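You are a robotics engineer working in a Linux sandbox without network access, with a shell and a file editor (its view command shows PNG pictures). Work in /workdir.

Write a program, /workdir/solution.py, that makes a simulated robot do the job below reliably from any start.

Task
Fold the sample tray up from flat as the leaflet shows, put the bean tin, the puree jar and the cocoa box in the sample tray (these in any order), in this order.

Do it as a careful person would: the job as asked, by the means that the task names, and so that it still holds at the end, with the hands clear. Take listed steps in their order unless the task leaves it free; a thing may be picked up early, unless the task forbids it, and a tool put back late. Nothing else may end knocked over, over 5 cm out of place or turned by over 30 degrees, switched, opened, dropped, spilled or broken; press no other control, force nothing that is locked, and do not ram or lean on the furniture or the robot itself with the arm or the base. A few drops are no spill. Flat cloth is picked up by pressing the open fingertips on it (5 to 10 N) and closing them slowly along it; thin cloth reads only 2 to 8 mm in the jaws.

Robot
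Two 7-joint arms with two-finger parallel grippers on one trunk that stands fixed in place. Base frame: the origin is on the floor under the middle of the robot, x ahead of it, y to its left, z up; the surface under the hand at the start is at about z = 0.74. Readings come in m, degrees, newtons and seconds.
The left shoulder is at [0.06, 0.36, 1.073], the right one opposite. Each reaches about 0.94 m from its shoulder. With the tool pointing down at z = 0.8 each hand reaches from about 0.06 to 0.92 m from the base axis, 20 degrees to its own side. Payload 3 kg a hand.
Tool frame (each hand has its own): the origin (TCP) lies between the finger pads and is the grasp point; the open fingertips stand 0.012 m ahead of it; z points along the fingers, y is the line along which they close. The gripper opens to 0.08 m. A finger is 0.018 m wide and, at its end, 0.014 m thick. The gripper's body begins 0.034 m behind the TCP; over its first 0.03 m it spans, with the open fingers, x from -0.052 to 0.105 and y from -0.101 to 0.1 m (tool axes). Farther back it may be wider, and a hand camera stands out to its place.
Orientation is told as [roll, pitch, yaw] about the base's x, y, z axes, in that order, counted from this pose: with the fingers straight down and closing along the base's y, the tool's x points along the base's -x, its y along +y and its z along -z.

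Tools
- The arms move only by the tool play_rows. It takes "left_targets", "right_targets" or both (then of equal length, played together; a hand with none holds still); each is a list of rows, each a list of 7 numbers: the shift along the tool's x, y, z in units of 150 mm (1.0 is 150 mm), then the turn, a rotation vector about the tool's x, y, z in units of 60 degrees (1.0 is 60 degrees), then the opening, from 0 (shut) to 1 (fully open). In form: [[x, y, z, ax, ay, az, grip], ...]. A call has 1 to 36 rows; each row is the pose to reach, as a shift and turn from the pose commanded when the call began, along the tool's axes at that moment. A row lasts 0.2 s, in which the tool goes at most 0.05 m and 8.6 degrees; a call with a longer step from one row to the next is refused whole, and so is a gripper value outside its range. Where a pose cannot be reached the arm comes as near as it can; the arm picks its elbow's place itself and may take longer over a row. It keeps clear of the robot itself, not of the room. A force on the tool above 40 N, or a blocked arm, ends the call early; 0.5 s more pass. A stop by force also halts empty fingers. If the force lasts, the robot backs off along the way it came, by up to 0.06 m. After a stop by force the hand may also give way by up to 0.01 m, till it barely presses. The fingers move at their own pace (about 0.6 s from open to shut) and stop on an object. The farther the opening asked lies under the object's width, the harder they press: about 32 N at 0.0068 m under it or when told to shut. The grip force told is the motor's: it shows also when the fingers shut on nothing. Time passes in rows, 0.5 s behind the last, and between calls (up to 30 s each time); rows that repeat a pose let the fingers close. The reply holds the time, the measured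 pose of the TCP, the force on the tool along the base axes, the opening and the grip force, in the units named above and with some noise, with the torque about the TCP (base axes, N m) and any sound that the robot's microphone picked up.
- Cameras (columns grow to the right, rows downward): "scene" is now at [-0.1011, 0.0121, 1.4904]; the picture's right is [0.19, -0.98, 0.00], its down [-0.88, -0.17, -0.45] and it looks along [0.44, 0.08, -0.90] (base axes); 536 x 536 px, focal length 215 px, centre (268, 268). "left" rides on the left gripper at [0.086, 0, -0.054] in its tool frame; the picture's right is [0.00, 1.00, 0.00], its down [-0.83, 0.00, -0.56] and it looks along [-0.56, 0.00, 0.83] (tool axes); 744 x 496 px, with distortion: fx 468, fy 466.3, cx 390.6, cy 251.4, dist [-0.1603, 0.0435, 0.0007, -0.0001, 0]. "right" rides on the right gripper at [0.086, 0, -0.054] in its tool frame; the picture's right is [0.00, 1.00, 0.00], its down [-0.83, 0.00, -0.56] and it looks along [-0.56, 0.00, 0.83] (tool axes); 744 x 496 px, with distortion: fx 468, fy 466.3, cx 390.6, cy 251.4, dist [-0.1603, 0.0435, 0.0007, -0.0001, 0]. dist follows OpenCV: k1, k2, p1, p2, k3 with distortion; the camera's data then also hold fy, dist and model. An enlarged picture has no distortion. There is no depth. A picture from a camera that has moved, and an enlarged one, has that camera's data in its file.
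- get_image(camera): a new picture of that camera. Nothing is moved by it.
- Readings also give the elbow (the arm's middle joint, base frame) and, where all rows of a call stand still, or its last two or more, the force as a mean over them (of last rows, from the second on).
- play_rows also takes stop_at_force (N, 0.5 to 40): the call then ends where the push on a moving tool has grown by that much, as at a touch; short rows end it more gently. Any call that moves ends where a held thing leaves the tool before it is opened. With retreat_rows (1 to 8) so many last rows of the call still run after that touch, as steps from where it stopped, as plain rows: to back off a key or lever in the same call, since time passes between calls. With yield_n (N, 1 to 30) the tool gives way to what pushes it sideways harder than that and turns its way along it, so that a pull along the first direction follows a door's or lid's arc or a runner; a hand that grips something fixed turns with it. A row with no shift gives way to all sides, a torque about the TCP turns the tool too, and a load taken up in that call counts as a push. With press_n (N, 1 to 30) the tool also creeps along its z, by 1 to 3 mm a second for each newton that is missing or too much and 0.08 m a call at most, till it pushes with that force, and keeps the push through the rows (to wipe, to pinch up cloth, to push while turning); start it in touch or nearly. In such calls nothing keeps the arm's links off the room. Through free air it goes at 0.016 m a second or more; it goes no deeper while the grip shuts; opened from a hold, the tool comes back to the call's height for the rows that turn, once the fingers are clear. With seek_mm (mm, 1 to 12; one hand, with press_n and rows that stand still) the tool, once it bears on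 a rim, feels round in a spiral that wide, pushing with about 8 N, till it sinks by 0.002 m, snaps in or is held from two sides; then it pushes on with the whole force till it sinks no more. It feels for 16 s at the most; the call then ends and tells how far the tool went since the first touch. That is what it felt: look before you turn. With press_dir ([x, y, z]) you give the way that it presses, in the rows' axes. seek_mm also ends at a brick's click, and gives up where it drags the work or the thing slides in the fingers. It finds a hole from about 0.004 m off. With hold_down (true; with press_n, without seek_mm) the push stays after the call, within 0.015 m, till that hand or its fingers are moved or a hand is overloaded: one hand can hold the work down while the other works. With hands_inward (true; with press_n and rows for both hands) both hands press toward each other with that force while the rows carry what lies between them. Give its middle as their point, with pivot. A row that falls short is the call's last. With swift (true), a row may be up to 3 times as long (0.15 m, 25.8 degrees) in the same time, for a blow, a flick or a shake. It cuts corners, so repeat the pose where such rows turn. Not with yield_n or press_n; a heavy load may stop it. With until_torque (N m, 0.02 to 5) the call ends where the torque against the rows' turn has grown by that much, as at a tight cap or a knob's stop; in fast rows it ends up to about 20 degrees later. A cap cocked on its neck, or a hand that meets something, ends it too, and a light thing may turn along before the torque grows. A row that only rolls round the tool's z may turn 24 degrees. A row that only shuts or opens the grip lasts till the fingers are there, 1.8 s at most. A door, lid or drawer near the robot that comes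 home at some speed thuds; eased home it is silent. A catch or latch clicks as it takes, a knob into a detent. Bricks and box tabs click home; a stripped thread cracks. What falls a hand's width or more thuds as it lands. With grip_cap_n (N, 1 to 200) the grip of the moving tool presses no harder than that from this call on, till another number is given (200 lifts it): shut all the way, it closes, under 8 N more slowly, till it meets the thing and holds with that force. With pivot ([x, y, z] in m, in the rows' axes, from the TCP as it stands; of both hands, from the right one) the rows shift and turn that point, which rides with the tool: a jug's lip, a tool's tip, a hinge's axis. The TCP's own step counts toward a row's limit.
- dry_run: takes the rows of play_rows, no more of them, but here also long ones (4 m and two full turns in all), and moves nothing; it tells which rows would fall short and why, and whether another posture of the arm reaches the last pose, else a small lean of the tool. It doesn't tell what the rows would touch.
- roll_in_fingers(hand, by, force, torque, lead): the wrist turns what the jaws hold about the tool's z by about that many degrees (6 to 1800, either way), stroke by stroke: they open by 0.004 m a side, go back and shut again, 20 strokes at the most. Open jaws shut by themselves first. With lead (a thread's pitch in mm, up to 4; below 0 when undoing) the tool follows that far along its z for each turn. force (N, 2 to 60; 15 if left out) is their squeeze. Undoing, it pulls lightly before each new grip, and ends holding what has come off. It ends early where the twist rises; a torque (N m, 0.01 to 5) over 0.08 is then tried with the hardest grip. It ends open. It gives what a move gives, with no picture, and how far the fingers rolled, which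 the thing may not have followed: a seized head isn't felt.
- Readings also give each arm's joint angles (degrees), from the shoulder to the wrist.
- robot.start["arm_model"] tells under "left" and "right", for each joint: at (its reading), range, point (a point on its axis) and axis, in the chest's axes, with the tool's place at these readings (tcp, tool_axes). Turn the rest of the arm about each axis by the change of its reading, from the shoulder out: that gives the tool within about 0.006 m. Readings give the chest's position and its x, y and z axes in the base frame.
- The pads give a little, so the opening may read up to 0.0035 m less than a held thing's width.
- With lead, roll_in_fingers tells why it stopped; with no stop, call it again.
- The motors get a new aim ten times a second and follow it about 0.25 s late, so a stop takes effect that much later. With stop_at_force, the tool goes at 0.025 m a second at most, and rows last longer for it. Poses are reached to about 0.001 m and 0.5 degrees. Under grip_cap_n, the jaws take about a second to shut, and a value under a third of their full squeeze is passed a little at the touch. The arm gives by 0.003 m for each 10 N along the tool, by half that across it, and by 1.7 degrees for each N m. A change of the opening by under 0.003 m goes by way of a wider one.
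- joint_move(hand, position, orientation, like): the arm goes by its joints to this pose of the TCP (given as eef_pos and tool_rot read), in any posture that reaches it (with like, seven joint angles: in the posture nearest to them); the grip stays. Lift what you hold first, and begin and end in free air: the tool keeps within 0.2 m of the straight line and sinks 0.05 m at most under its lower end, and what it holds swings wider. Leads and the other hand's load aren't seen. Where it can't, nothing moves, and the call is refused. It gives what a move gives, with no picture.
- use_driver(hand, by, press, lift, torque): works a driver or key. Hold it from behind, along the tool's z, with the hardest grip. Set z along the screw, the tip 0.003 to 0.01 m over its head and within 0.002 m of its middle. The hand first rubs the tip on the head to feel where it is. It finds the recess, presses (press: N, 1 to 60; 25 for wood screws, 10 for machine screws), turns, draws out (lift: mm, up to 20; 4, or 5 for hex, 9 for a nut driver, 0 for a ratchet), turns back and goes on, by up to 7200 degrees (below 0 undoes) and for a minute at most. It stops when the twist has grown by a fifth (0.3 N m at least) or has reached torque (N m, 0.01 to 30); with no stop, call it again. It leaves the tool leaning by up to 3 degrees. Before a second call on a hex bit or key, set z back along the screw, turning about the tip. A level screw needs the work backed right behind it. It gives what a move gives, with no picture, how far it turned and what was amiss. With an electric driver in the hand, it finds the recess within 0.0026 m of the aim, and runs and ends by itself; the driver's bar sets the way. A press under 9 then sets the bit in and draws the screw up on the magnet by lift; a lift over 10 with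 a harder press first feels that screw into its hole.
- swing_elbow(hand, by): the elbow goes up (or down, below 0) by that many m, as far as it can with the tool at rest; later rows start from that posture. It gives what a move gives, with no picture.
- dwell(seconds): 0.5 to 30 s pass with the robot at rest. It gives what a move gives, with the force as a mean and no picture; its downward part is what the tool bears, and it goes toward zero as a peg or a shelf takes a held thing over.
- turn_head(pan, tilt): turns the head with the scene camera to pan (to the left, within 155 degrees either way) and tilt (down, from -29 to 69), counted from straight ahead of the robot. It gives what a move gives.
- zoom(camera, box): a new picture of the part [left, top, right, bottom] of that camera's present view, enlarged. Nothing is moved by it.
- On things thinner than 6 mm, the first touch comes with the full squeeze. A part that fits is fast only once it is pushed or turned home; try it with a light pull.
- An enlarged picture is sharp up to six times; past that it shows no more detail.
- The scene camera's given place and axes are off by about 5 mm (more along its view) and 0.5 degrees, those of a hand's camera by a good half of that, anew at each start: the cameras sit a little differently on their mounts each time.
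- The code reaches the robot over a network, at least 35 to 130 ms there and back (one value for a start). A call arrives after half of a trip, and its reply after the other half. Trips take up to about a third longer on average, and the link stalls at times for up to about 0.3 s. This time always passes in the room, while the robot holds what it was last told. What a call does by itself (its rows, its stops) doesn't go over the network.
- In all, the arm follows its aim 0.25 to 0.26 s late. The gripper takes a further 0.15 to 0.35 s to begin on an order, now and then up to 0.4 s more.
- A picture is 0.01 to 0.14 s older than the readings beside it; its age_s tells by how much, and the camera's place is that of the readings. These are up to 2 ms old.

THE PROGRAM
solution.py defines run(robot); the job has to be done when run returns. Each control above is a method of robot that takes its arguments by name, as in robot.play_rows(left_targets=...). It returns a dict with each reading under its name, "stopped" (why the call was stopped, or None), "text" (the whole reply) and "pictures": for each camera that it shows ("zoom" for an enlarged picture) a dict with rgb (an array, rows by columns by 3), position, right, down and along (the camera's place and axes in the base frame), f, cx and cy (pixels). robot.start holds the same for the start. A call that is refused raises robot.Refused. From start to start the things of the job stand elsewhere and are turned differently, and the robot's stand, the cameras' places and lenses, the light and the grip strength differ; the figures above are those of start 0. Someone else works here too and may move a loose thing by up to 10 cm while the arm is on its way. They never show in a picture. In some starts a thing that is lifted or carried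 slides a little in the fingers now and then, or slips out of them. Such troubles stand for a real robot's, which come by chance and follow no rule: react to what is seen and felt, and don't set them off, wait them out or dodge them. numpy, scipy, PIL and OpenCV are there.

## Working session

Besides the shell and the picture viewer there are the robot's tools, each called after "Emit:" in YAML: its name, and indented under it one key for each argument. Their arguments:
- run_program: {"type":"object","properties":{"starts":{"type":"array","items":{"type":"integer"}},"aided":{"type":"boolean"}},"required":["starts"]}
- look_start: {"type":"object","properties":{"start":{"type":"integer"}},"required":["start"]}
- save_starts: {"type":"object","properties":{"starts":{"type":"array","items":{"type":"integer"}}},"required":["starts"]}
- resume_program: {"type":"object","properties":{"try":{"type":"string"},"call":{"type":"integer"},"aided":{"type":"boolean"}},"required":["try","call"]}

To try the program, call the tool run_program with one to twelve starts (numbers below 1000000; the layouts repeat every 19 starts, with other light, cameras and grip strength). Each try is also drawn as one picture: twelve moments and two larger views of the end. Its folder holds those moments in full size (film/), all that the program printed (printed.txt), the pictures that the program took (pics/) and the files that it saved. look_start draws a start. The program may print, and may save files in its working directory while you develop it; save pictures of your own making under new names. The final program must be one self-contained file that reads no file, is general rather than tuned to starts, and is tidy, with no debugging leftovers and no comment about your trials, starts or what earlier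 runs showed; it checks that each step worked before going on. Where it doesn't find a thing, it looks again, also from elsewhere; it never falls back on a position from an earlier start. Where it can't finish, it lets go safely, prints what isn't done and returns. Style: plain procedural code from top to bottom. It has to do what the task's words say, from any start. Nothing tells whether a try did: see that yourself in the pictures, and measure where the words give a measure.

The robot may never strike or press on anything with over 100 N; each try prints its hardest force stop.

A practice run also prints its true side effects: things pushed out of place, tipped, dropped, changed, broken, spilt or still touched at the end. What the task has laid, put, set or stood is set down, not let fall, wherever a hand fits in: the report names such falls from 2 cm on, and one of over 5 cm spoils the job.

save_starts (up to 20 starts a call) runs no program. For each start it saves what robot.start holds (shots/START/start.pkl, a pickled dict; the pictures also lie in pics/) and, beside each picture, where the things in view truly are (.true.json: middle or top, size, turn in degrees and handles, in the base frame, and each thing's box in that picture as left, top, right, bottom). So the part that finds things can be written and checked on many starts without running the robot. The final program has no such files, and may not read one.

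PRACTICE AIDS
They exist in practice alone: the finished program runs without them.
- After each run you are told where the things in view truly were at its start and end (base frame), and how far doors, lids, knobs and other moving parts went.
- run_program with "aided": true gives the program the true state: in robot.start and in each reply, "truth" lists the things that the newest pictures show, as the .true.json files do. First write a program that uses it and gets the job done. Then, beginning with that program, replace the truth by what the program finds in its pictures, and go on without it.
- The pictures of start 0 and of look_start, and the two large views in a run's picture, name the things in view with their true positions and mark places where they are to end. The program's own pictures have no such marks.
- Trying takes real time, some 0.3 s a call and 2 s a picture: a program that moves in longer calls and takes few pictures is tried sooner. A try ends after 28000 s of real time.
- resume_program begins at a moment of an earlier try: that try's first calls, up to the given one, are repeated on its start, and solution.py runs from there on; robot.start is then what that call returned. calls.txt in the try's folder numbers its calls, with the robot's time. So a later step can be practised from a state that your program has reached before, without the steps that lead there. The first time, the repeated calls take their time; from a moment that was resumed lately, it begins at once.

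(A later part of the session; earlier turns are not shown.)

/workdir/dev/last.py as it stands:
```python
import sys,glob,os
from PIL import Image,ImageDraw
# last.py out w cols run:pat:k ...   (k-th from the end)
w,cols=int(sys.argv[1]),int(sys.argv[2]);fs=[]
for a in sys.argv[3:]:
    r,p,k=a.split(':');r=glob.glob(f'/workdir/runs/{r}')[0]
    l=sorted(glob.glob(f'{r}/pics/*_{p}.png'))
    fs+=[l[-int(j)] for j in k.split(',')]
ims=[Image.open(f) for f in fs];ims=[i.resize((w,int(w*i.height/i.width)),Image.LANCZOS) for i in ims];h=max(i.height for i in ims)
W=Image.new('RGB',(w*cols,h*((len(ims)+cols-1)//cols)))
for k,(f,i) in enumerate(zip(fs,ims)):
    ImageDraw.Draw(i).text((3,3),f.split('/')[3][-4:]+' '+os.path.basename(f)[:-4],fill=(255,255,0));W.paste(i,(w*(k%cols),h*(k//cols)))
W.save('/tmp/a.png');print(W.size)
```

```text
truly, at the end (base frame, m): sample tray middle [0.565, 0.007, 0.741], turned -91.0 degrees; bean tin middle [0.563, 0.062, 0.767], turned 72.0 degrees; sample tray inside top [0.569, 0.007, 0.742], turned -91.0 degrees; puree jar middle [0.563, -0.053, 0.766], turned 93.0 degrees; cocoa box middle [0.564, 0.006, 0.765], turned 179.0 degrees
truly, parts that move: sample tray left front ear turns from 90 (shut) to 0 (open) degrees: 0 at the start, -27.7 to 147.8 on the way, 89.5 at the end; sample tray front wall turns from 90 (shut) to 0 (open) degrees: 0 at the start, 0 to 149.6 on the way, 86.1 at the end; sample tray left outer wall turns from 90 (shut) to 0 (open) degrees: 0 at the start, -0.1 to 90.6 on the way, 89.5 at the end; sample tray left wall top turns from 90 (shut) to 0 (open) degrees: 0 at the start, 0 to 89.5 on the way, 88.2 at the end; sample tray left inner wall turns from 90 (shut) to 0 (open) degrees: 0 at the start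, 0 to 140 on the way, 91 at the end; sample tray right inner wall turns from 90 (shut) to 0 (open) degrees: 0 at the start, 0 to 136.2 on the way, 91.5 at the end; sample tray right front ear turns from 90 (shut) to 0 (open) degrees: 0 at the start, -27.7 to 148.1 on the way, 89.5 at the end; sample tray right wall top turns from 90 (shut) to 0 (open) degrees: 0 at the start, -0.4 to 89.3 on the way, 87.7 at the end
The tray is folded, and all three things are in it.

start 5011: the program ran to its end; ended at 1212 s after 627 calls; force stops 4, the hardest at 40 N; side effects: none; picture: runs/082_start5011/film.png
truly, at the start (base frame, m): sample tray middle [0.44, -0.136, 0.741], turned -118.0 degrees; bean tin middle [0.483, 0.3, 0.765], turned -62.0 degrees; sample tray inside top [0.444, -0.137, 0.742], turned -118.0 degrees; puree jar middle [0.641, -0.202, 0.764], turned -48.0 degrees; cocoa box middle [0.633, -0.317, 0.763], turned -119.0 degrees; sample tray right back ear middle [0.461, -0.296, 0.741], turned to 0.0 degrees (shut 90.0, open 0.0); sample tray right wall top middle [0.363, -0.282, 0.741], turned to 0.0 degrees (shut 90.0, open 0.0); sample tray right inner wall middle [0.349, -0.309, 0.741], turned to 0.0 degrees (shut 90.0, open 0.0); sample tray right outer wall middle [0.378, -0.254, 0.741], turned to 0.0 degrees (shut 90.0, open 0.0); sample tray left inner wall middle [0.532, 0.038, 0.741], turned to 0.0 degrees (shut 90.0, open 0.0); sample tray left wall top middle [0.517, 0.011, 0.741], turned to 0.0 degrees (shut 90.0, open 0.0); sample tray left outer wall middle [0.503, -0.017, 0.741], turned to 0.0 degrees (shut 90.0, open 0.0); sample tray right front ear middle [0.296, -0.21, 0.741], turned to 0.0 degrees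 (shut 90.0, open 0.0); sample tray back wall middle [0.524, -0.18, 0.741], turned to 0.0 degrees (shut 90.0, open 0.0); sample tray left front ear middle [0.42, 0.025, 0.741], turned to 0.0 degrees (shut 90.0, open 0.0); sample tray left back ear middle [0.585, -0.061, 0.741], turned to 0.0 degrees (shut 90.0, open 0.0)
truly, at the end (base frame, m): sample tray middle [0.444, 0.0, 0.741], turned -91.0 degrees; bean tin middle [0.445, 0.055, 0.767], turned -154.0 degrees; sample tray inside top [0.448, 0.0, 0.742], turned -91.0 degrees; puree jar middle [0.443, -0.058, 0.766], turned 42.0 degrees; cocoa box middle [0.442, 0.001, 0.765], turned 179.0 degrees
truly, parts that move: sample tray right back ear turns from 90 (shut) to 0 (open) degrees: 0 at the start, -23.1 to 147.5 on the way, 89.6 at the end; sample tray right wall top turns from 90 (shut) to 0 (open) degrees: 0 at the start, 0 to 88.5 on the way, 87 at the end; sample tray right inner wall turns from 90 (shut) to 0 (open) degrees: 0 at the start, 0 to 137.9 on the way, 92.2 at the end; sample tray right outer wall turns from 90 (shut) to 0 (open) degrees: 0 at the start, 0 to 90.6 on the way, 89.5 at the end; sample tray left inner wall turns from 90 (shut) to 0 (open) degrees: 0 at the start, 0 to 137.6 on the way, 92.1 at the end; sample tray left wall top turns from 90 (shut) to 0 (open) degrees: 0 at the start, -0.3 to 88.4 on the way, 87.1 at the end; sample tray left outer wall turns from 90 (shut) to 0 (open) degrees: 0 at the start, -0.1 to 90.6 on the way, 89.5 at the end; sample tray right front ear turns from 90 (shut) to 0 (open) degrees: 0 at the start, -24.4 to 145.1 on the way, 89.6 at the end
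Moving the blank: stopped in row 10 (right hand): the force on the tool passed its limit at 40 N (the readings are from after the stop); the commanded pose is now the measured one.
Moving the blank: stopped in row 12 (right hand): the force on the tool passed its limit at 40 N (the readings are from after the stop); the commanded pose is now the measured one.
Moving the blank: stopped in row 6 (right hand): the force on the tool passed its limit at 40 N (the readings are from after the stop); the commanded pose is now the measured one.
Trying to raise the near long wall: stopped in row 12 (left hand): the force on the tool passed its limit at 40 N (the readings are from after the stop); the commanded pose is now the measured one.
The tray is folded, and all three things are in it.
```

```bash
cd /workdir; cat dev/ends.py; python3 dev/last.py 465 4 $(for s in 5000 5001 5002 5003 5004 5005 5006 5007 5008 5009 5010 5011; do echo 082_start$s:left:1; done); cp /tmp/a.png /tmp/b.png; python3 dev/ends.py 082
```

```text
import glob,sys
from PIL import Image,ImageDraw
rs=sorted(glob.glob(f'/workdir/runs/{sys.argv[1]}_*'))
W=Image.new('RGB',(4*360,240*((len(rs)+3)//4)))
for k,r in enumerate(rs):
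    f=sorted(glob.glob(r+'/pics/*_left.png'),key=lambda f:int(f.split('/')[-1].split('_')[0]))[-1]
    i=Image.open(f).crop((90,70,654,446)).resize((360,240),Image.LANCZOS); ImageDraw.Draw(i).text((3,3),r[-4:],fill=(255,0,0))
    W.paste(i,(360*(k%4),240*(k//4)))
W.save('/tmp/a.png')
(1860, 930)
```

View /tmp/b.png

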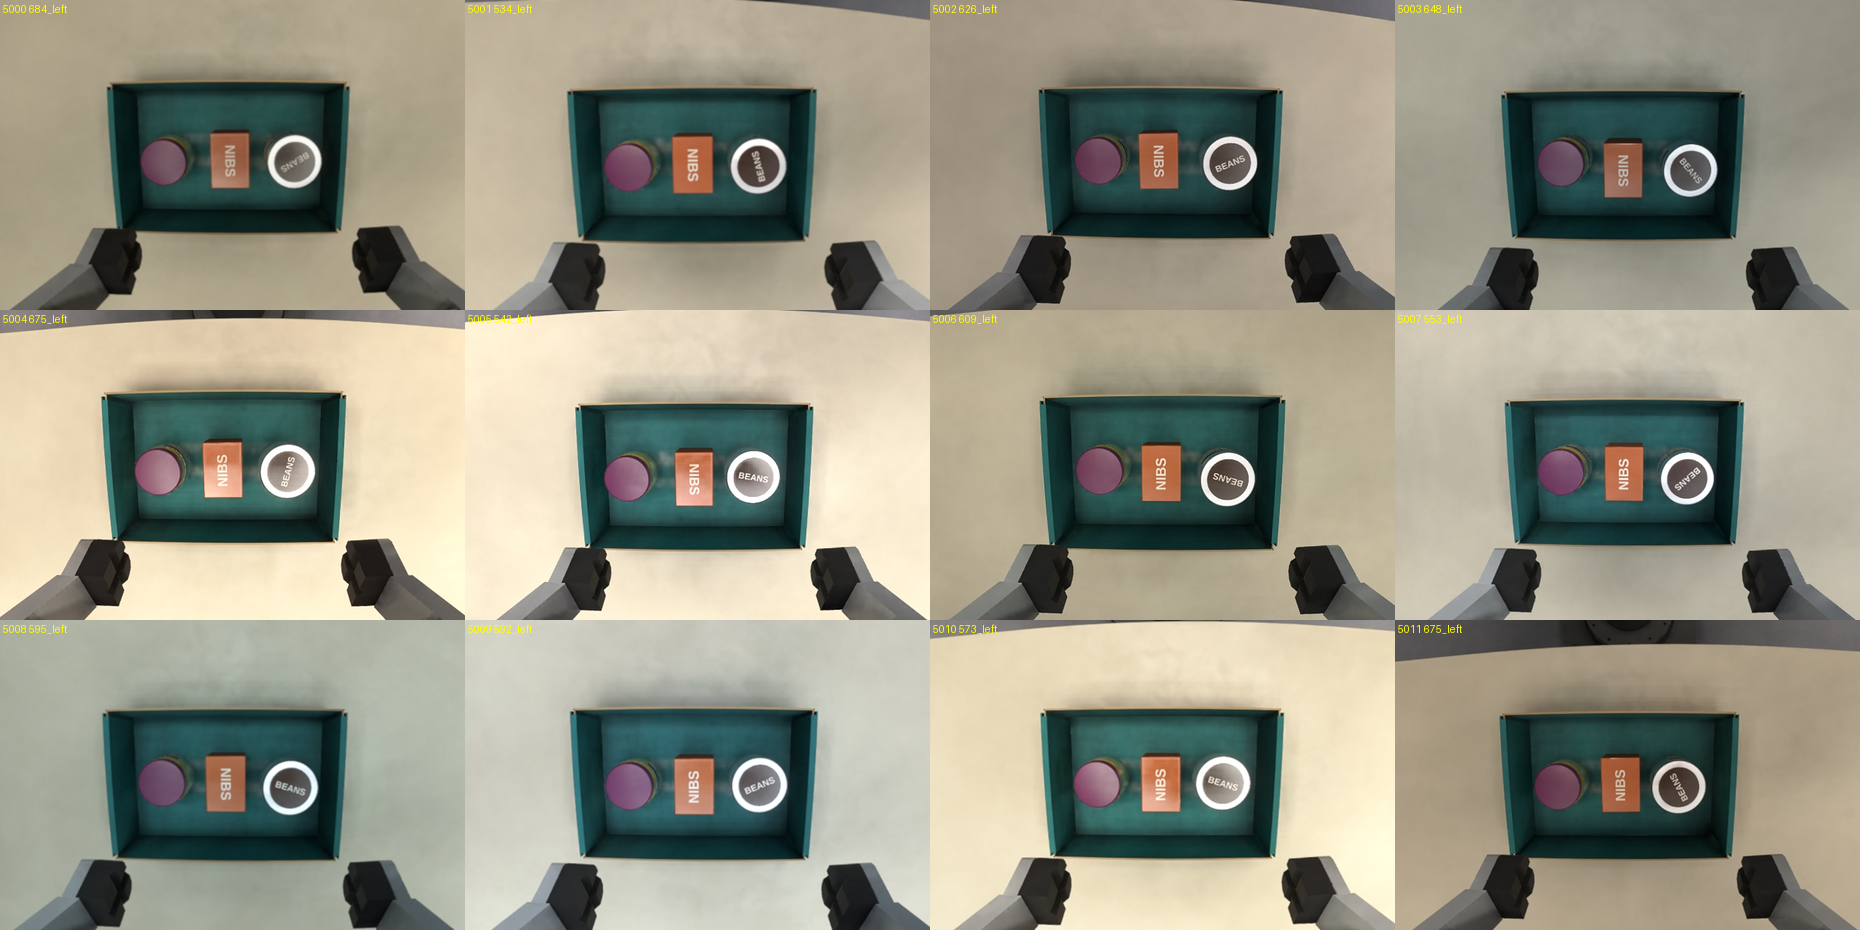

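Emit:
run_program:
  starts: [5012,5013,5014,5015,5016,5017,5018,5019,5020,5021,5022,5023]

```text
start 5012: the program ran to its end; ended at 1085 s after 536 calls; force stops 0; side effects: none; picture: runs/083_start5012/film.png
truly, at the start (base frame, m): sample tray middle [0.69, -0.022, 0.741], turned -87.0 degrees; bean tin middle [0.536, 0.259, 0.765], turned 103.0 degrees; sample tray inside top [0.694, -0.022, 0.742], turned -87.0 degrees; puree jar middle [0.6, -0.26, 0.764], turned -75.0 degrees; cocoa box middle [0.755, -0.298, 0.763], turned -19.0 degrees; sample tray left front ear middle [0.59, 0.105, 0.741], turned to 0.0 degrees (shut 90.0, open 0.0); sample tray left inner wall middle [0.68, 0.173, 0.741], turned to 0.0 degrees (shut 90.0, open 0.0); sample tray left wall top middle [0.682, 0.143, 0.741], turned to 0.0 degrees (shut 90.0, open 0.0); sample tray left outer wall middle [0.683, 0.112, 0.741], turned to 0.0 degrees (shut 90.0, open 0.0); sample tray right inner wall middle [0.701, -0.218, 0.741], turned to 0.0 degrees (shut 90.0, open 0.0); sample tray front wall middle [0.596, -0.027, 0.741], turned to 0.0 degrees (shut 90.0, open 0.0); sample tray right front ear middle [0.605, -0.16, 0.741], turned to 0.0 degrees (shut 90.0, open 0.0); sample tray right wall top middle [0.699, -0.187, 0.741], turned to 0.0 degrees (shut 90.0, open 0.0); sample tray right outer wall middle [0.697, -0.157, 0.741], turned to 0.0 degrees (shut 90.0, open 0.0); sample tray left back ear middle [0.776, 0.115, 0.741], turned to 0.0 degrees (shut 90.0, open 0.0); sample tray right back ear middle [0.79, -0.15, 0.741], turned to 0.0 degrees (shut 90.0, open 0.0)
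truly, at the end (base frame, m): sample tray middle [0.617, 0.002, 0.741], turned -89.0 degrees; bean tin middle [0.617, 0.062, 0.767], turned 13.0 degrees; sample tray inside top [0.621, 0.002, 0.742], turned -89.0 degrees; puree jar middle [0.618, -0.058, 0.766], turned 16.0 degrees; cocoa box middle [0.617, 0.0, 0.765], turned 0.0 degrees
truly, parts that move: sample tray left front ear turns from 90 (shut) to 0 (open) degrees: 0 at the start, -23.3 to 151.6 on the way, 89.6 at the end; sample tray left inner wall turns from 90 (shut) to 0 (open) degrees: 0 at the start, 0 to 137.9 on the way, 91.8 at the end; sample tray left wall top turns from 90 (shut) to 0 (open) degrees: 0 at the start, 0 to 88.8 on the way, 87.5 at the end; sample tray left outer wall turns from 90 (shut) to 0 (open) degrees: 0 at the start, -0.1 to 90.6 on the way, 89.5 at the end; sample tray right inner wall turns from 90 (shut) to 0 (open) degrees: 0 at the start, 0 to 138.3 on the way, 92.7 at the end; sample tray front wall turns from 90 (shut) to 0 (open) degrees: 0 at the start, 0 to 147.4 on the way, 87.9 at the end; sample tray right front ear turns from 90 (shut) to 0 (open) degrees: 0 at the start, -23.3 to 152.3 on the way, 89.6 at the end; sample tray right wall top turns from 90 (shut) to 0 (open) degrees: 0 at the start, 0 to 88.1 on the way, 86.6 at the end
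The tray is folded, and all three things are in it.

start 5013: the program ran to its end; ended at 1081 s after 559 calls; force stops 0; side effects: none; picture: runs/083_start5013/film.png
truly, at the start (base frame, m): sample tray middle [0.379, 0.025, 0.741], turned -118.0 degrees; bean tin middle [0.603, 0.456, 0.765], turned -162.0 degrees; sample tray inside top [0.382, 0.023, 0.742], turned -118.0 degrees; puree jar middle [0.376, -0.235, 0.764], turned -19.0 degrees; cocoa box middle [0.467, -0.286, 0.763], turned 123.0 degrees; sample tray right back ear middle [0.398, -0.136, 0.741], turned to 0.0 degrees (shut 90.0, open 0.0); sample tray back wall middle [0.462, -0.02, 0.741], turned to 0.0 degrees (shut 90.0, open 0.0); sample tray right outer wall middle [0.315, -0.093, 0.741], turned to 0.0 degrees (shut 90.0, open 0.0); sample tray right wall top middle [0.301, -0.121, 0.741], turned to 0.0 degrees (shut 90.0, open 0.0); sample tray left inner wall middle [0.471, 0.197, 0.741], turned to 0.0 degrees (shut 90.0, open 0.0); sample tray right inner wall middle [0.286, -0.147, 0.741], turned to 0.0 degrees (shut 90.0, open 0.0); leaflet middle [0.706, 0.098, 0.873], turned -102.0 degrees; sample tray left wall top middle [0.457, 0.171, 0.741], turned to 0.0 degrees (shut 90.0, open 0.0); sample tray left outer wall middle [0.442, 0.144, 0.741], turned to 0.0 degrees (shut 90.0, open 0.0); sample tray left back ear middle [0.524, 0.098, 0.741], turned to 0.0 degrees (shut 90.0, open 0.0); sample tray left front ear middle [0.36, 0.186, 0.741], turned to 0.0 degrees (shut 90.0, open 0.0)
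truly, at the end (base frame, m): sample tray middle [0.342, -0.001, 0.741], turned -90.0 degrees; bean tin middle [0.34, 0.054, 0.767], turned 108.0 degrees; sample tray inside top [0.346, -0.001, 0.742], turned -90.0 degrees; puree jar middle [0.343, -0.059, 0.766], turned 71.0 degrees; cocoa box middle [0.344, 0.0, 0.765], turned 180.0 degrees
truly, parts that move: sample tray right back ear turns from 90 (shut) to 0 (open) degrees: 0 at the start, -27.7 to 147.4 on the way, 89.6 at the end; sample tray back wall turns from 90 (shut) to 0 (open) degrees: 0 at the start, 0 to 149.2 on the way, 88.5 at the end; sample tray right outer wall turns from 90 (shut) to 0 (open) degrees: 0 at the start, 0 to 90.6 on the way, 89.5 at the end; sample tray right wall top turns from 90 (shut) to 0 (open) degrees: 0 at the start, 0 to 88.1 on the way, 86.5 at the end; sample tray left inner wall turns from 90 (shut) to 0 (open) degrees: 0 at the start, 0 to 138.6 on the way, 92 at the end; sample tray right inner wall turns from 90 (shut) to 0 (open) degrees: 0 at the start, 0 to 137.2 on the way, 92.8 at the end; sample tray left wall top turns from 90 (shut) to 0 (open) degrees: 0 at the start, -1.1 to 88.5 on the way, 87.2 at the end; sample tray left outer wall turns from 90 (shut) to 0 (open) degrees: 0 at the start, -0.1 to 90.6 on the way, 89.5 at the end
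Trying to lock the left end wall: the end wall is not folded between the fingers.
The tray is folded, and all three things are in it.

start 5014: the program ran to its end; ended at 1072 s after 545 calls; force stops 1, the hardest at 40 N; side effects: none; picture: runs/083_start5014/film.png
truly, at the start (base frame, m): sample tray middle [0.371, -0.018, 0.741], turned -73.0 degrees; bean tin middle [0.483, 0.367, 0.765], turned -99.0 degrees; sample tray inside top [0.374, -0.017, 0.742], turned -73.0 degrees; puree jar middle [0.37, -0.446, 0.764], turned -91.0 degrees; cocoa box middle [0.625, -0.191, 0.763], turned -2.0 degrees; sample tray right inner wall middle [0.428, -0.205, 0.741], turned to 0.0 degrees (shut 90.0, open 0.0); sample tray right wall top middle [0.419, -0.176, 0.741], turned to 0.0 degrees (shut 90.0, open 0.0); espresso cup middle [0.86, 0.31, 0.768], turned -10.0 degrees; leaflet middle [0.797, -0.031, 0.873], turned -92.0 degrees; sample tray right outer wall middle [0.41, -0.147, 0.741], turned to 0.0 degrees (shut 90.0, open 0.0); sample tray right back ear middle [0.498, -0.118, 0.741], turned to 0.0 degrees (shut 90.0, open 0.0); sample tray right front ear middle [0.321, -0.173, 0.741], turned to 0.0 degrees (shut 90.0, open 0.0); sample tray left back ear middle [0.421, 0.136, 0.741], turned to 0.0 degrees (shut 90.0, open 0.0); sample tray back wall middle [0.461, 0.009, 0.741], turned to 0.0 degrees (shut 90.0, open 0.0)
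truly, at the end (base frame, m): sample tray middle [0.436, 0.0, 0.741], turned -90.0 degrees; bean tin middle [0.437, 0.059, 0.767], turned 170.0 degrees; sample tray inside top [0.44, 0.0, 0.742], turned -90.0 degrees; puree jar middle [0.438, -0.059, 0.766], turned -1.0 degrees; cocoa box middle [0.437, 0.002, 0.765], turned 0.0 degrees
truly, parts that move: sample tray right inner wall turns from 90 (shut) to 0 (open) degrees: 0 at the start, 0 to 137.1 on the way, 92.5 at the end; sample tray right wall top turns from 90 (shut) to 0 (open) degrees: 0 at the start, 0 to 88.3 on the way, 86.7 at the end; sample tray right outer wall turns from 90 (shut) to 0 (open) degrees: 0 at the start, 0 to 90.6 on the way, 89.5 at the end; sample tray right back ear turns from 90 (shut) to 0 (open) degrees: 0 at the start, -27.7 to 148.5 on the way, 89.6 at the end; sample tray right front ear turns from 90 (shut) to 0 (open) degrees: 0 at the start, -27.7 to 151.2 on the way, 89.6 at the end; sample tray left back ear turns from 90 (shut) to 0 (open) degrees: 0 at the start, -27.7 to 149.5 on the way, 89.6 at the end; sample tray back wall turns from 90 (shut) to 0 (open) degrees: 0 at the start, 0 to 149.6 on the way, 88.4 at the end; sample tray left inner wall turns from 90 (shut) to 0 (open) degrees: 0 at the start, 0 to 138.4 on the way, 92.3 at the end
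Moving the blank: stopped in row 7 (left hand): the force on the tool passed its limit at 40 N (the readings are from after the stop); the commanded pose is now the measured one.
Trying to put the cocoa box in the tray: the fingers met something beside the cocoa box.
The tray is folded, and all three things are in it.

start 5015: the program ran to its end; ended at 1039 s after 518 calls; force stops 0; side effects: none; picture: runs/083_start5015/film.png
truly, at the start (base frame, m): sample tray middle [0.468, 0.157, 0.741], turned -108.0 degrees; bean tin middle [0.628, 0.451, 0.765], turned 137.0 degrees; sample tray inside top [0.472, 0.156, 0.742], turned -108.0 degrees; puree jar middle [0.543, -0.155, 0.764], turned -148.0 degrees; cocoa box middle [0.58, -0.276, 0.763], turned 145.0 degrees; sample tray right inner wall middle [0.407, -0.029, 0.741], turned to 0.0 degrees (shut 90.0, open 0.0); sample tray right back ear middle [0.515, 0.002, 0.741], turned to 0.0 degrees (shut 90.0, open 0.0); sample tray right wall top middle [0.416, 0.0, 0.741], turned to 0.0 degrees (shut 90.0, open 0.0); sample tray right outer wall middle [0.426, 0.029, 0.741], turned to 0.0 degrees (shut 90.0, open 0.0); sample tray left back ear middle [0.598, 0.254, 0.741], turned to 0.0 degrees (shut 90.0, open 0.0); sample tray left inner wall middle [0.53, 0.343, 0.741], turned to 0.0 degrees (shut 90.0, open 0.0); sample tray left wall top middle [0.52, 0.314, 0.741], turned to 0.0 degrees (shut 90.0, open 0.0); sample tray left outer wall middle [0.511, 0.285, 0.741], turned to 0.0 degrees (shut 90.0, open 0.0); sample tray right front ear middle [0.338, 0.06, 0.741], turned to 0.0 degrees (shut 90.0, open 0.0); sample tray back wall middle [0.558, 0.127, 0.741], turned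 to 0.0 degrees (shut 90.0, open 0.0); sample tray left front ear middle [0.422, 0.312, 0.741], turned to 0.0 degrees (shut 90.0, open 0.0)
truly, at the end (base frame, m): sample tray middle [0.484, 0.018, 0.741], turned -90.0 degrees; bean tin middle [0.483, 0.076, 0.767], turned 47.0 degrees; sample tray inside top [0.488, 0.018, 0.742], turned -90.0 degrees; puree jar middle [0.486, -0.046, 0.766], turned -65.0 degrees; cocoa box middle [0.483, 0.016, 0.765], turned 180.0 degrees
truly, parts that move: sample tray right inner wall turns from 90 (shut) to 0 (open) degrees: 0 at the start, -0.1 to 136.6 on the way, 92.1 at the end; sample tray right back ear turns from 90 (shut) to 0 (open) degrees: 0 at the start, -26 to 145.7 on the way, 89.6 at the end; sample tray right wall top turns from 90 (shut) to 0 (open) degrees: 0 at the start, -0.4 to 88.6 on the way, 87.1 at the end; sample tray right outer wall turns from 90 (shut) to 0 (open) degrees: 0 at the start, 0 to 90.6 on the way, 89.5 at the end; sample tray left back ear turns from 90 (shut) to 0 (open) degrees: 0 at the start, -26 to 148 on the way, 89.6 at the end; sample tray left inner wall turns from 90 (shut) to 0 (open) degrees: 0 at the start, -0.1 to 137.5 on the way, 92.4 at the end; sample tray left wall top turns from 90 (shut) to 0 (open) degrees: 0 at the start, 0 to 88.1 on the way, 86.9 at the end; sample tray left outer wall turns from 90 (shut) to 0 (open) degrees: 0 at the start, -0.1 to 90.6 on the way, 89.5 at the end
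Standing the puree jar aside: the puree jar is not in the fingers.
The tray is folded, and all three things are in it.

start 5016: the program ran to its end; ended at 957 s after 474 calls; force stops 1, the hardest at 40 N; side effects: none; picture: runs/083_start5016/film.png
truly, at the start (base frame, m): sample tray middle [0.496, 0.041, 0.741], turned 84.0 degrees; bean tin middle [0.476, 0.354, 0.765], turned 27.0 degrees; sample tray inside top [0.492, 0.041, 0.742], turned 84.0 degrees; puree jar middle [0.576, -0.257, 0.764], turned 158.0 degrees; cocoa box middle [0.36, -0.274, 0.763], turned -75.0 degrees; sample tray right inner wall middle [0.517, 0.235, 0.741], turned to 0.0 degrees (shut 90.0, open 0.0); sample tray right wall top middle [0.514, 0.205, 0.741], turned to 0.0 degrees (shut 90.0, open 0.0); sample tray right outer wall middle [0.51, 0.175, 0.741], turned to 0.0 degrees (shut 90.0, open 0.0); sample tray right back ear middle [0.418, 0.183, 0.741], turned to 0.0 degrees (shut 90.0, open 0.0); sample tray right front ear middle [0.603, 0.163, 0.741], turned to 0.0 degrees (shut 90.0, open 0.0); sample tray back wall middle [0.402, 0.051, 0.741], turned to 0.0 degrees (shut 90.0, open 0.0); sample tray front wall middle [0.59, 0.031, 0.741], turned to 0.0 degrees (shut 90.0, open 0.0); sample tray left inner wall middle [0.474, -0.154, 0.741], turned to 0.0 degrees (shut 90.0, open 0.0); sample tray left front ear middle [0.574, -0.101, 0.741], turned to 0.0 degrees (shut 90.0, open 0.0); sample tray left wall top middle [0.478, -0.123, 0.741], turned to 0.0 degrees (shut 90.0, open 0.0); sample tray left outer wall middle [0.481, -0.093, 0.741], turned to 0.0 degrees (shut 90.0, open 0.0)
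truly, at the end (base frame, m): sample tray middle [0.436, -0.002, 0.741], turned 90.0 degrees; bean tin middle [0.439, 0.059, 0.767], turned -63.0 degrees; sample tray inside top [0.432, -0.002, 0.742], turned 90.0 degrees; puree jar middle [0.439, -0.061, 0.766], turned -113.0 degrees; cocoa box middle [0.439, -0.001, 0.765], turned -1.0 degrees
truly, parts that move: sample tray right inner wall turns from 90 (shut) to 0 (open) degrees: 0 at the start, 0 to 137.8 on the way, 92.2 at the end; sample tray right wall top turns from 90 (shut) to 0 (open) degrees: 0 at the start, 0 to 88.4 on the way, 87.1 at the end; sample tray right outer wall turns from 90 (shut) to 0 (open) degrees: 0 at the start, -0.1 to 90.6 on the way, 89.5 at the end; sample tray right back ear turns from 90 (shut) to 0 (open) degrees: 0 at the start, -23.1 to 146.8 on the way, 89.6 at the end; sample tray right front ear turns from 90 (shut) to 0 (open) degrees: 0 at the start, -27.7 to 147.9 on the way, 89.6 at the end; sample tray back wall turns from 90 (shut) to 0 (open) degrees: 0 at the start, 0 to 147.4 on the way, 87.6 at the end; sample tray front wall turns from 90 (shut) to 0 (open) degrees: 0 at the start, 0 to 149.4 on the way, 88.5 at the end; sample tray left inner wall turns from 90 (shut) to 0 (open) degrees: 0 at the start, 0 to 137.6 on the way, 91.9 at the end
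The tray is folded, and all three things are in it.

start 5017: the program ran to its end; ended at 938 s after 464 calls; force stops 0; side effects: none; picture: runs/083_start5017/film.png
truly, at the start (base frame, m): sample tray middle [0.519, 0.003, 0.741], turned -58.0 degrees; bean tin middle [0.496, 0.425, 0.765], turned 161.0 degrees; sample tray inside top [0.522, 0.005, 0.742], turned -58.0 degrees; puree jar middle [0.513, -0.305, 0.764], turned 155.0 degrees; cocoa box middle [0.407, -0.384, 0.763], turned -166.0 degrees; sample tray left back ear middle [0.527, 0.165, 0.741], turned to 0.0 degrees (shut 90.0, open 0.0); sample tray back wall middle [0.599, 0.053, 0.741], turned to 0.0 degrees (shut 90.0, open 0.0); sample tray left outer wall middle [0.448, 0.117, 0.741], turned to 0.0 degrees (shut 90.0, open 0.0); sample tray left wall top middle [0.431, 0.143, 0.741], turned to 0.0 degrees (shut 90.0, open 0.0); sample tray left inner wall middle [0.415, 0.168, 0.741], turned to 0.0 degrees (shut 90.0, open 0.0); espresso cup middle [0.86, 0.36, 0.768], turned -10.0 degrees; sample tray right front ear middle [0.511, -0.159, 0.741], turned to 0.0 degrees (shut 90.0, open 0.0); sample tray right inner wall middle [0.623, -0.163, 0.741], turned to 0.0 degrees (shut 90.0, open 0.0); leaflet middle [0.795, -0.048, 0.873], turned -95.0 degrees; sample tray right wall top middle [0.607, -0.137, 0.741], turned to 0.0 degrees (shut 90.0, open 0.0); sample tray left front ear middle [0.37, 0.066, 0.741], turned to 0.0 degrees (shut 90.0, open 0.0)
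truly, at the end (base frame, m): sample tray middle [0.44, 0.001, 0.741], turned -90.0 degrees; bean tin middle [0.442, 0.059, 0.767], turned 70.0 degrees; sample tray inside top [0.444, 0.001, 0.742], turned -90.0 degrees; puree jar middle [0.437, -0.058, 0.766], turned -117.0 degrees; cocoa box middle [0.44, 0.0, 0.765], turned 180.0 degrees
truly, parts that move: sample tray left back ear turns from 90 (shut) to 0 (open) degrees: 0 at the start, -21.7 to 146.1 on the way, 89.6 at the end; sample tray back wall turns from 90 (shut) to 0 (open) degrees: 0 at the start, 0 to 146.9 on the way, 87.3 at the end; sample tray left outer wall turns from 90 (shut) to 0 (open) degrees: 0 at the start, -0.1 to 90.5 on the way, 89.5 at the end; sample tray left wall top turns from 90 (shut) to 0 (open) degrees: 0 at the start, 0 to 88.4 on the way, 87.1 at the end; sample tray left inner wall turns from 90 (shut) to 0 (open) degrees: 0 at the start, 0 to 135 on the way, 92.1 at the end; sample tray right front ear turns from 90 (shut) to 0 (open) degrees: 0 at the start, -27.7 to 147.1 on the way, 89.5 at the end; sample tray right inner wall turns from 90 (shut) to 0 (open) degrees: 0 at the start, 0 to 136.3 on the way, 91.9 at the end; sample tray right wall top turns from 90 (shut) to 0 (open) degrees: 0 at the start, 0 to 88.9 on the way, 87.4 at the end
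The tray is folded, and all three things are in it.

start 5018: the program ran to its end; ended at 1032 s after 513 calls; force stops 0; side effects: none; picture: runs/083_start5018/film.png
truly, at the start (base frame, m): sample tray middle [0.616, -0.098, 0.741], turned -103.0 degrees; bean tin middle [0.512, 0.259, 0.765], turned -135.0 degrees; sample tray inside top [0.62, -0.099, 0.742], turned -103.0 degrees; puree jar middle [0.523, -0.284, 0.766], turned -74.0 degrees; cocoa box middle [0.762, -0.35, 0.763], turned 106.0 degrees; sample tray left inner wall middle [0.659, 0.093, 0.741], turned to -0.0 degrees (shut 90.0, open 0.0); sample tray left wall top middle [0.653, 0.063, 0.741], turned to -0.0 degrees (shut 90.0, open 0.0); sample tray right inner wall middle [0.573, -0.289, 0.741], turned to 0.0 degrees (shut 90.0, open 0.0); sample tray left outer wall middle [0.646, 0.033, 0.741], turned to 0.0 degrees (shut 90.0, open 0.0); sample tray left front ear middle [0.555, 0.052, 0.741], turned to 0.0 degrees (shut 90.0, open 0.0); sample tray right wall top middle [0.58, -0.259, 0.741], turned to 0.0 degrees (shut 90.0, open 0.0); sample tray right outer wall middle [0.587, -0.229, 0.741], turned to -0.0 degrees (shut 90.0, open 0.0); sample tray right front ear middle [0.496, -0.207, 0.741], turned to 0.0 degrees (shut 90.0, open 0.0); sample tray left back ear middle [0.736, 0.011, 0.741], turned to 0.0 degrees (shut 90.0, open 0.0); sample tray right back ear middle [0.678, -0.248, 0.741], turned to 0.0 degrees (shut 90.0, open 0.0); sample tray front wall middle [0.524, -0.077, 0.741], turned to 0.0 degrees (shut 90.0, open 0.0)
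truly, at the end (base frame, m): sample tray middle [0.54, -0.001, 0.741], turned -90.0 degrees; bean tin middle [0.54, 0.057, 0.767], turned 135.0 degrees; sample tray inside top [0.544, -0.001, 0.742], turned -90.0 degrees; puree jar middle [0.54, -0.058, 0.766], turned 15.0 degrees; cocoa box middle [0.542, -0.001, 0.765], turned 179.0 degrees
truly, parts that move: sample tray left inner wall turns from 90 (shut) to 0 (open) degrees: -0 at the start, -0 to 137.1 on the way, 92.3 at the end; sample tray left wall top turns from 90 (shut) to 0 (open) degrees: -0 at the start, -0.3 to 88.2 on the way, 86.9 at the end; sample tray right inner wall turns from 90 (shut) to 0 (open) degrees: 0 at the start, 0 to 136.8 on the way, 92.3 at the end; sample tray left outer wall turns from 90 (shut) to 0 (open) degrees: 0 at the start, -0.1 to 90.6 on the way, 89.5 at the end; sample tray left front ear turns from 90 (shut) to 0 (open) degrees: 0 at the start, -27.7 to 151.1 on the way, 89.6 at the end; sample tray right wall top turns from 90 (shut) to 0 (open) degrees: 0 at the start, 0 to 88.4 on the way, 86.9 at the end; sample tray right outer wall turns from 90 (shut) to 0 (open) degrees: -0 at the start, -0 to 90.6 on the way, 89.5 at the end; sample tray right front ear turns from 90 (shut) to 0 (open) degrees: 0 at the start, -27.7 to 150.1 on the way, 89.6 at the end
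The tray is folded, and all three things are in it.

start 5019: the program ran to its end; ended at 1203 s after 629 calls; force stops 5, the hardest at 40 N; side effects: none; picture: runs/083_start5019/film.png
truly, at the start (base frame, m): sample tray middle [0.467, -0.231, 0.741], turned -80.0 degrees; bean tin middle [0.348, 0.465, 0.765], turned 31.0 degrees; sample tray inside top [0.47, -0.23, 0.742], turned -80.0 degrees; puree jar middle [0.303, -0.216, 0.764], turned -17.0 degrees; cocoa box middle [0.517, 0.074, 0.763], turned -54.0 degrees; sample tray right wall top middle [0.496, -0.394, 0.741], turned to 0.0 degrees (shut 90.0, open 0.0); sample tray right outer wall middle [0.491, -0.363, 0.741], turned to 0.0 degrees (shut 90.0, open 0.0); sample tray right inner wall middle [0.502, -0.423, 0.741], turned to 0.0 degrees (shut 90.0, open 0.0); sample tray right back ear middle [0.582, -0.345, 0.741], turned to 0.0 degrees (shut 90.0, open 0.0); sample tray right front ear middle [0.399, -0.378, 0.741], turned to 0.0 degrees (shut 90.0, open 0.0); sample tray back wall middle [0.56, -0.214, 0.741], turned to 0.0 degrees (shut 90.0, open 0.0); sample tray front wall middle [0.374, -0.248, 0.741], turned to 0.0 degrees (shut 90.0, open 0.0); leaflet middle [0.798, 0.002, 0.873], turned -93.0 degrees; sample tray left back ear middle [0.534, -0.084, 0.741], turned to 0.0 degrees (shut 90.0, open 0.0); sample tray left inner wall middle [0.431, -0.039, 0.741], turned to 0.0 degrees (shut 90.0, open 0.0); sample tray left outer wall middle [0.442, -0.099, 0.741], turned to 0.0 degrees (shut 90.0, open 0.0)
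truly, at the end (base frame, m): sample tray middle [0.435, 0.001, 0.741], turned -90.0 degrees; bean tin middle [0.437, 0.06, 0.767], turned -59.0 degrees; sample tray inside top [0.439, 0.001, 0.742], turned -90.0 degrees; puree jar middle [0.435, -0.057, 0.766], turned 72.0 degrees; cocoa box middle [0.438, 0.003, 0.765], turned -180.0 degrees
truly, parts that move: sample tray right wall top turns from 90 (shut) to 0 (open) degrees: 0 at the start, 0 to 88.7 on the way, 87.2 at the end; sample tray right outer wall turns from 90 (shut) to 0 (open) degrees: 0 at the start, 0 to 90.6 on the way, 89.5 at the end; sample tray right inner wall turns from 90 (shut) to 0 (open) degrees: 0 at the start, 0 to 136.5 on the way, 92.1 at the end; sample tray right back ear turns from 90 (shut) to 0 (open) degrees: 0 at the start, -25.7 to 146.8 on the way, 89.6 at the end; sample tray right front ear turns from 90 (shut) to 0 (open) degrees: 0 at the start, -20.5 to 147.8 on the way, 89.6 at the end; sample tray back wall turns from 90 (shut) to 0 (open) degrees: 0 at the start, 0 to 148.3 on the way, 87.8 at the end; sample tray front wall turns from 90 (shut) to 0 (open) degrees: 0 at the start, -0.1 to 146.5 on the way, 87.3 at the end; sample tray left back ear turns from 90 (shut) to 0 (open) degrees: 0 at the start, -25.7 to 148.3 on the way, 89.6 at the end
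Moving the blank: stopped in row 9 (right hand): the force on the tool passed its limit at 40 N (the readings are from after the stop); the commanded pose is now the measured one.
Moving the blank: stopped in row 10 (left hand): the force on the tool passed its limit at 40 N (the readings are from after the stop); the commanded pose is now the measured one.
Trying to raise the near long wall: stopped in row 2 (right hand): the force on the tool passed its limit at 40 N (the readings are from after the stop); the commanded pose is now the measured one.
Trying to raise the near long wall: stopped in row 3 (right hand): the force on the tool passed its limit at 40 N (the readings are from after the stop); the commanded pose is now the measured one.
The tray is folded, and all three things are in it.

start 5020: the program ran to its end; ended at 1000 s after 476 calls; force stops 1, the hardest at 40 N; side effects: none; picture: runs/083_start5020/film.png
truly, at the start (base frame, m): sample tray middle [0.573, 0.027, 0.741], turned 134.0 degrees; bean tin middle [0.477, 0.397, 0.765], turned -74.0 degrees; sample tray inside top [0.57, 0.024, 0.742], turned 134.0 degrees; puree jar middle [0.669, -0.321, 0.764], turned 1.0 degrees; cocoa box middle [0.602, -0.24, 0.763], turned -51.0 degrees; sample tray left back ear middle [0.598, -0.133, 0.741], turned to 0.0 degrees (shut 90.0, open 0.0); sample tray left inner wall middle [0.709, -0.114, 0.741], turned to 0.0 degrees (shut 90.0, open 0.0); sample tray left wall top middle [0.688, -0.092, 0.741], turned to 0.0 degrees (shut 90.0, open 0.0); sample tray left outer wall middle [0.666, -0.07, 0.741], turned to 0.0 degrees (shut 90.0, open 0.0); sample tray right front ear middle [0.547, 0.187, 0.741], turned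 to 0.0 degrees (shut 90.0, open 0.0); sample tray back wall middle [0.505, -0.039, 0.741], turned to 0.0 degrees (shut 90.0, open 0.0); sample tray left front ear middle [0.732, -0.004, 0.741], turned to 0.0 degrees (shut 90.0, open 0.0); sample tray right inner wall middle [0.436, 0.167, 0.741], turned to 0.0 degrees (shut 90.0, open 0.0); sample tray right outer wall middle [0.479, 0.123, 0.741], turned to 0.0 degrees (shut 90.0, open 0.0); sample tray front wall middle [0.64, 0.093, 0.741], turned to 0.0 degrees (shut 90.0, open 0.0); leaflet middle [0.932, -0.011, 0.873], turned -91.0 degrees
truly, at the end (base frame, m): sample tray middle [0.55, -0.002, 0.741], turned 89.0 degrees; bean tin middle [0.553, 0.058, 0.767], turned -165.0 degrees; sample tray inside top [0.546, -0.002, 0.742], turned 89.0 degrees; puree jar middle [0.55, -0.061, 0.766], turned 91.0 degrees; cocoa box middle [0.549, -0.003, 0.765], turned 0.0 degrees
truly, parts that move: sample tray left back ear turns from 90 (shut) to 0 (open) degrees: 0 at the start, -20 to 150.2 on the way, 89.6 at the end; sample tray left inner wall turns from 90 (shut) to 0 (open) degrees: 0 at the start, 0 to 136.4 on the way, 91.5 at the end; sample tray left wall top turns from 90 (shut) to 0 (open) degrees: 0 at the start, -0.1 to 89.2 on the way, 87.7 at the end; sample tray left outer wall turns from 90 (shut) to 0 (open) degrees: 0 at the start, 0 to 90.6 on the way, 89.5 at the end; sample tray right front ear turns from 90 (shut) to 0 (open) degrees: 0 at the start, -24.9 to 148 on the way, 89.5 at the end; sample tray back wall turns from 90 (shut) to 0 (open) degrees: 0 at the start, 0 to 146.3 on the way, 88.4 at the end; sample tray left front ear turns from 90 (shut) to 0 (open) degrees: 0 at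 the start, -24.9 to 148.7 on the way, 89.5 at the end; sample tray right inner wall turns from 90 (shut) to 0 (open) degrees: 0 at the start, 0 to 136.6 on the way, 92.4 at the end
Moving the blank: stopped in row 5 (left hand): the force on the tool passed its limit at 40 N (the readings are from after the stop); the commanded pose is now the measured one.
The tray is folded, and all three things are in it.

start 5021: the program ran to its end; ended at 1070 s after 535 calls; force stops 1, the hardest at 40 N; side effects: none; picture: runs/083_start5021/film.png
truly, at the start (base frame, m): sample tray middle [0.461, -0.065, 0.741], turned 125.0 degrees; bean tin middle [0.463, 0.294, 0.765], turned -154.0 degrees; sample tray inside top [0.458, -0.067, 0.742], turned 125.0 degrees; puree jar middle [0.378, -0.362, 0.764], turned 64.0 degrees; cocoa box middle [0.49, -0.28, 0.763], turned -54.0 degrees; sample tray left inner wall middle [0.574, -0.225, 0.741], turned to 0.0 degrees (shut 90.0, open 0.0); sample tray left wall top middle [0.556, -0.2, 0.741], turned to 0.0 degrees (shut 90.0, open 0.0); sample tray left back ear middle [0.462, -0.227, 0.741], turned to 0.0 degrees (shut 90.0, open 0.0); sample tray left outer wall middle [0.539, -0.175, 0.741], turned to 0.0 degrees (shut 90.0, open 0.0); sample tray left front ear middle [0.614, -0.12, 0.741], turned to 0.0 degrees (shut 90.0, open 0.0); sample tray right front ear middle [0.461, 0.097, 0.741], turned to 0.0 degrees (shut 90.0, open 0.0); sample tray front wall middle [0.539, -0.011, 0.741], turned to 0.0 degrees (shut 90.0, open 0.0); sample tray back wall middle [0.384, -0.119, 0.741], turned to 0.0 degrees (shut 90.0, open 0.0); sample tray right outer wall middle [0.384, 0.045, 0.741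], turned to 0.0 degrees (shut 90.0, open 0.0); leaflet middle [0.844, -0.095, 0.873], turned -85.0 degrees; sample tray right wall top middle [0.366, 0.07, 0.741], turned to 0.0 degrees (shut 90.0, open 0.0)
truly, at the end (base frame, m): sample tray middle [0.462, -0.002, 0.741], turned 90.0 degrees; bean tin middle [0.466, 0.061, 0.767], turned 116.0 degrees; sample tray inside top [0.458, -0.002, 0.742], turned 90.0 degrees; puree jar middle [0.467, -0.064, 0.766], turned 153.0 degrees; cocoa box middle [0.462, -0.003, 0.765], turned 0.0 degrees
truly, parts that move: sample tray left inner wall turns from 90 (shut) to 0 (open) degrees: 0 at the start, 0 to 138.6 on the way, 92.2 at the end; sample tray left wall top turns from 90 (shut) to 0 (open) degrees: 0 at the start, 0 to 88.5 on the way, 87 at the end; sample tray left back ear turns from 90 (shut) to 0 (open) degrees: 0 at the start, -27.7 to 149.8 on the way, 89.6 at the end; sample tray left outer wall turns from 90 (shut) to 0 (open) degrees: 0 at the start, 0 to 90.6 on the way, 89.5 at the end; sample tray left front ear turns from 90 (shut) to 0 (open) degrees: 0 at the start, -25.9 to 148 on the way, 89.6 at the end; sample tray right front ear turns from 90 (shut) to 0 (open) degrees: 0 at the start, -25.9 to 149.6 on the way, 89.6 at the end; sample tray front wall turns from 90 (shut) to 0 (open) degrees: 0 at the start, 0 to 148.4 on the way, 87.9 at the end; sample tray back wall turns from 90 (shut) to 0 (open) degrees: 0 at the start, 0 to 149.9 on the way, 88.4 at the end
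Moving the blank: stopped in row 2 (left hand): the force on the tool passed its limit at 40 N (the readings are from after the stop); the commanded pose is now the measured one.
The tray is folded, and all three things are in it.

start 5022: the program ran to its end; ended at 1098 s after 555 calls; force stops 0; side effects: none; picture: runs/083_start5022/film.png
truly, at the start (base frame, m): sample tray middle [0.439, 0.051, 0.741], turned -125.0 degrees; bean tin middle [0.406, 0.418, 0.765], turned 130.0 degrees; sample tray inside top [0.443, 0.049, 0.742], turned -125.0 degrees; puree jar middle [0.317, -0.173, 0.764], turned 150.0 degrees; cocoa box middle [0.573, -0.136, 0.763], turned 43.0 degrees; sample tray left front ear middle [0.44, 0.214, 0.741], turned to 0.0 degrees (shut 90.0, open 0.0); sample tray left wall top middle [0.535, 0.186, 0.741], turned to 0.0 degrees (shut 90.0, open 0.0); sample tray left inner wall middle [0.552, 0.211, 0.741], turned to 0.0 degrees (shut 90.0, open 0.0); sample tray left outer wall middle [0.517, 0.161, 0.741], turned to 0.0 degrees (shut 90.0, open 0.0); leaflet middle [0.802, -0.025, 0.873], turned -94.0 degrees; sample tray right back ear middle [0.439, -0.111, 0.741], turned to 0.0 degrees (shut 90.0, open 0.0); sample tray back wall middle [0.517, -0.003, 0.741], turned to 0.0 degrees (shut 90.0, open 0.0); sample tray left back ear middle [0.592, 0.106, 0.741], turned to 0.0 degrees (shut 90.0, open 0.0); sample tray front wall middle [0.362, 0.106, 0.741], turned to 0.0 degrees (shut 90.0, open 0.0); sample tray right outer wall middle [0.362, -0.058, 0.741], turned to 0.0 degrees (shut 90.0, open 0.0); sample tray right wall top middle [0.344, -0.084, 0.741], turned to 0.0 degrees (shut 90.0, open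 0.0)
truly, at the end (base frame, m): sample tray middle [0.435, -0.003, 0.741], turned -91.0 degrees; bean tin middle [0.439, 0.054, 0.767], turned 38.0 degrees; sample tray inside top [0.439, -0.003, 0.742], turned -91.0 degrees; puree jar middle [0.431, -0.06, 0.766], turned -121.0 degrees; cocoa box middle [0.437, -0.003, 0.765], turned -1.0 degrees
truly, parts that move: sample tray left front ear turns from 90 (shut) to 0 (open) degrees: 0 at the start, -18.7 to 148.1 on the way, 89.5 at the end; sample tray left wall top turns from 90 (shut) to 0 (open) degrees: 0 at the start, 0 to 89 on the way, 87.7 at the end; sample tray left inner wall turns from 90 (shut) to 0 (open) degrees: 0 at the start, 0 to 135.3 on the way, 91.6 at the end; sample tray left outer wall turns from 90 (shut) to 0 (open) degrees: 0 at the start, 0 to 90.5 on the way, 89.5 at the end; sample tray right back ear turns from 90 (shut) to 0 (open) degrees: 0 at the start, -19.5 to 146.3 on the way, 89.5 at the end; sample tray back wall turns from 90 (shut) to 0 (open) degrees: 0 at the start, 0 to 146.2 on the way, 84.8 at the end; sample tray left back ear turns from 90 (shut) to 0 (open) degrees: 0 at the start, -19.5 to 147.8 on the way, 89.5 at the end; sample tray front wall turns from 90 (shut) to 0 (open) degrees: 0 at the start, 0 to 145.9 on the way, 84.7 at the end
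Standing the cocoa box aside: the cocoa box is not in the fingers.
The tray is folded, and all three things are in it.

start 5023: the program ran to its end; ended at 1161 s after 596 calls; force stops 2, the hardest at 40 N; side effects: none; picture: runs/083_start5023/film.png
truly, at the start (base frame, m): sample tray middle [0.495, 0.129, 0.741], turned -93.0 degrees; bean tin middle [0.367, 0.384, 0.765], turned -105.0 degrees; sample tray inside top [0.499, 0.129, 0.742], turned -93.0 degrees; puree jar middle [0.53, -0.154, 0.764], turned 101.0 degrees; cocoa box middle [0.377, -0.363, 0.763], turned 157.0 degrees; sample tray left inner wall middle [0.506, 0.324, 0.741], turned to 0.0 degrees (shut 90.0, open 0.0); sample tray left wall top middle [0.504, 0.294, 0.741], turned to 0.0 degrees (shut 90.0, open 0.0); sample tray right inner wall middle [0.483, -0.066, 0.741], turned to 0.0 degrees (shut 90.0, open 0.0); sample tray left outer wall middle [0.502, 0.263, 0.741], turned to 0.0 degrees (shut 90.0, open 0.0); sample tray left back ear middle [0.595, 0.256, 0.741], turned to 0.0 degrees (shut 90.0, open 0.0); sample tray right wall top middle [0.485, -0.036, 0.741], turned to 0.0 degrees (shut 90.0, open 0.0); sample tray left front ear middle [0.41, 0.267, 0.741], turned to 0.0 degrees (shut 90.0, open 0.0); sample tray right outer wall middle [0.487, -0.005, 0.741], turned to 0.0 degrees (shut 90.0, open 0.0); sample tray right back ear middle [0.58, -0.009, 0.741], turned to 0.0 degrees (shut 90.0, open 0.0); sample tray right front ear middle [0.394, 0.002, 0.741], turned to 0.0 degrees (shut 90.0, open 0.0); sample tray back wall middle [0.589, 0.124, 0.741], turned to 0.0 degrees (shut 90.0, open 0.0)
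truly, at the end (base frame, m): sample tray middle [0.409, 0.004, 0.741], turned -89.0 degrees; bean tin middle [0.41, 0.065, 0.767], turned 166.0 degrees; sample tray inside top [0.413, 0.004, 0.742], turned -89.0 degrees; puree jar middle [0.412, -0.056, 0.766], turned -169.0 degrees; cocoa box middle [0.411, 0.006, 0.765], turned -180.0 degrees
truly, parts that move: sample tray left inner wall turns from 90 (shut) to 0 (open) degrees: 0 at the start, 0 to 141 on the way, 92.2 at the end; sample tray left wall top turns from 90 (shut) to 0 (open) degrees: 0 at the start, -1.4 to 88.3 on the way, 87 at the end; sample tray right inner wall turns from 90 (shut) to 0 (open) degrees: 0 at the start, 0 to 136.8 on the way, 92.4 at the end; sample tray left outer wall turns from 90 (shut) to 0 (open) degrees: 0 at the start, -0.1 to 90.6 on the way, 89.5 at the end; sample tray left back ear turns from 90 (shut) to 0 (open) degrees: 0 at the start, -27 to 149.5 on the way, 89.6 at the end; sample tray right wall top turns from 90 (shut) to 0 (open) degrees: 0 at the start, -0.3 to 88.4 on the way, 86.9 at the end; sample tray left front ear turns from 90 (shut) to 0 (open) degrees: 0 at the start, -18 to 147 on the way, 89.6 at the end; sample tray right outer wall turns from 90 (shut) to 0 (open) degrees: 0 at the start, 0 to 90.6 on the way, 89.5 at the end
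Moving the blank: stopped in row 8 (left hand): the force on the tool passed its limit at 40 N (the readings are from after the stop); the commanded pose is now the measured one.
Trying to raise the near long wall: stopped in row 3 (right hand): the force on the tool passed its limit at 40 N (the readings are from after the stop); the commanded pose is now the measured one.
Trying to lock the left end wall: the end wall is not folded between the fingers.
The tray is folded, and all three things are in it.
```

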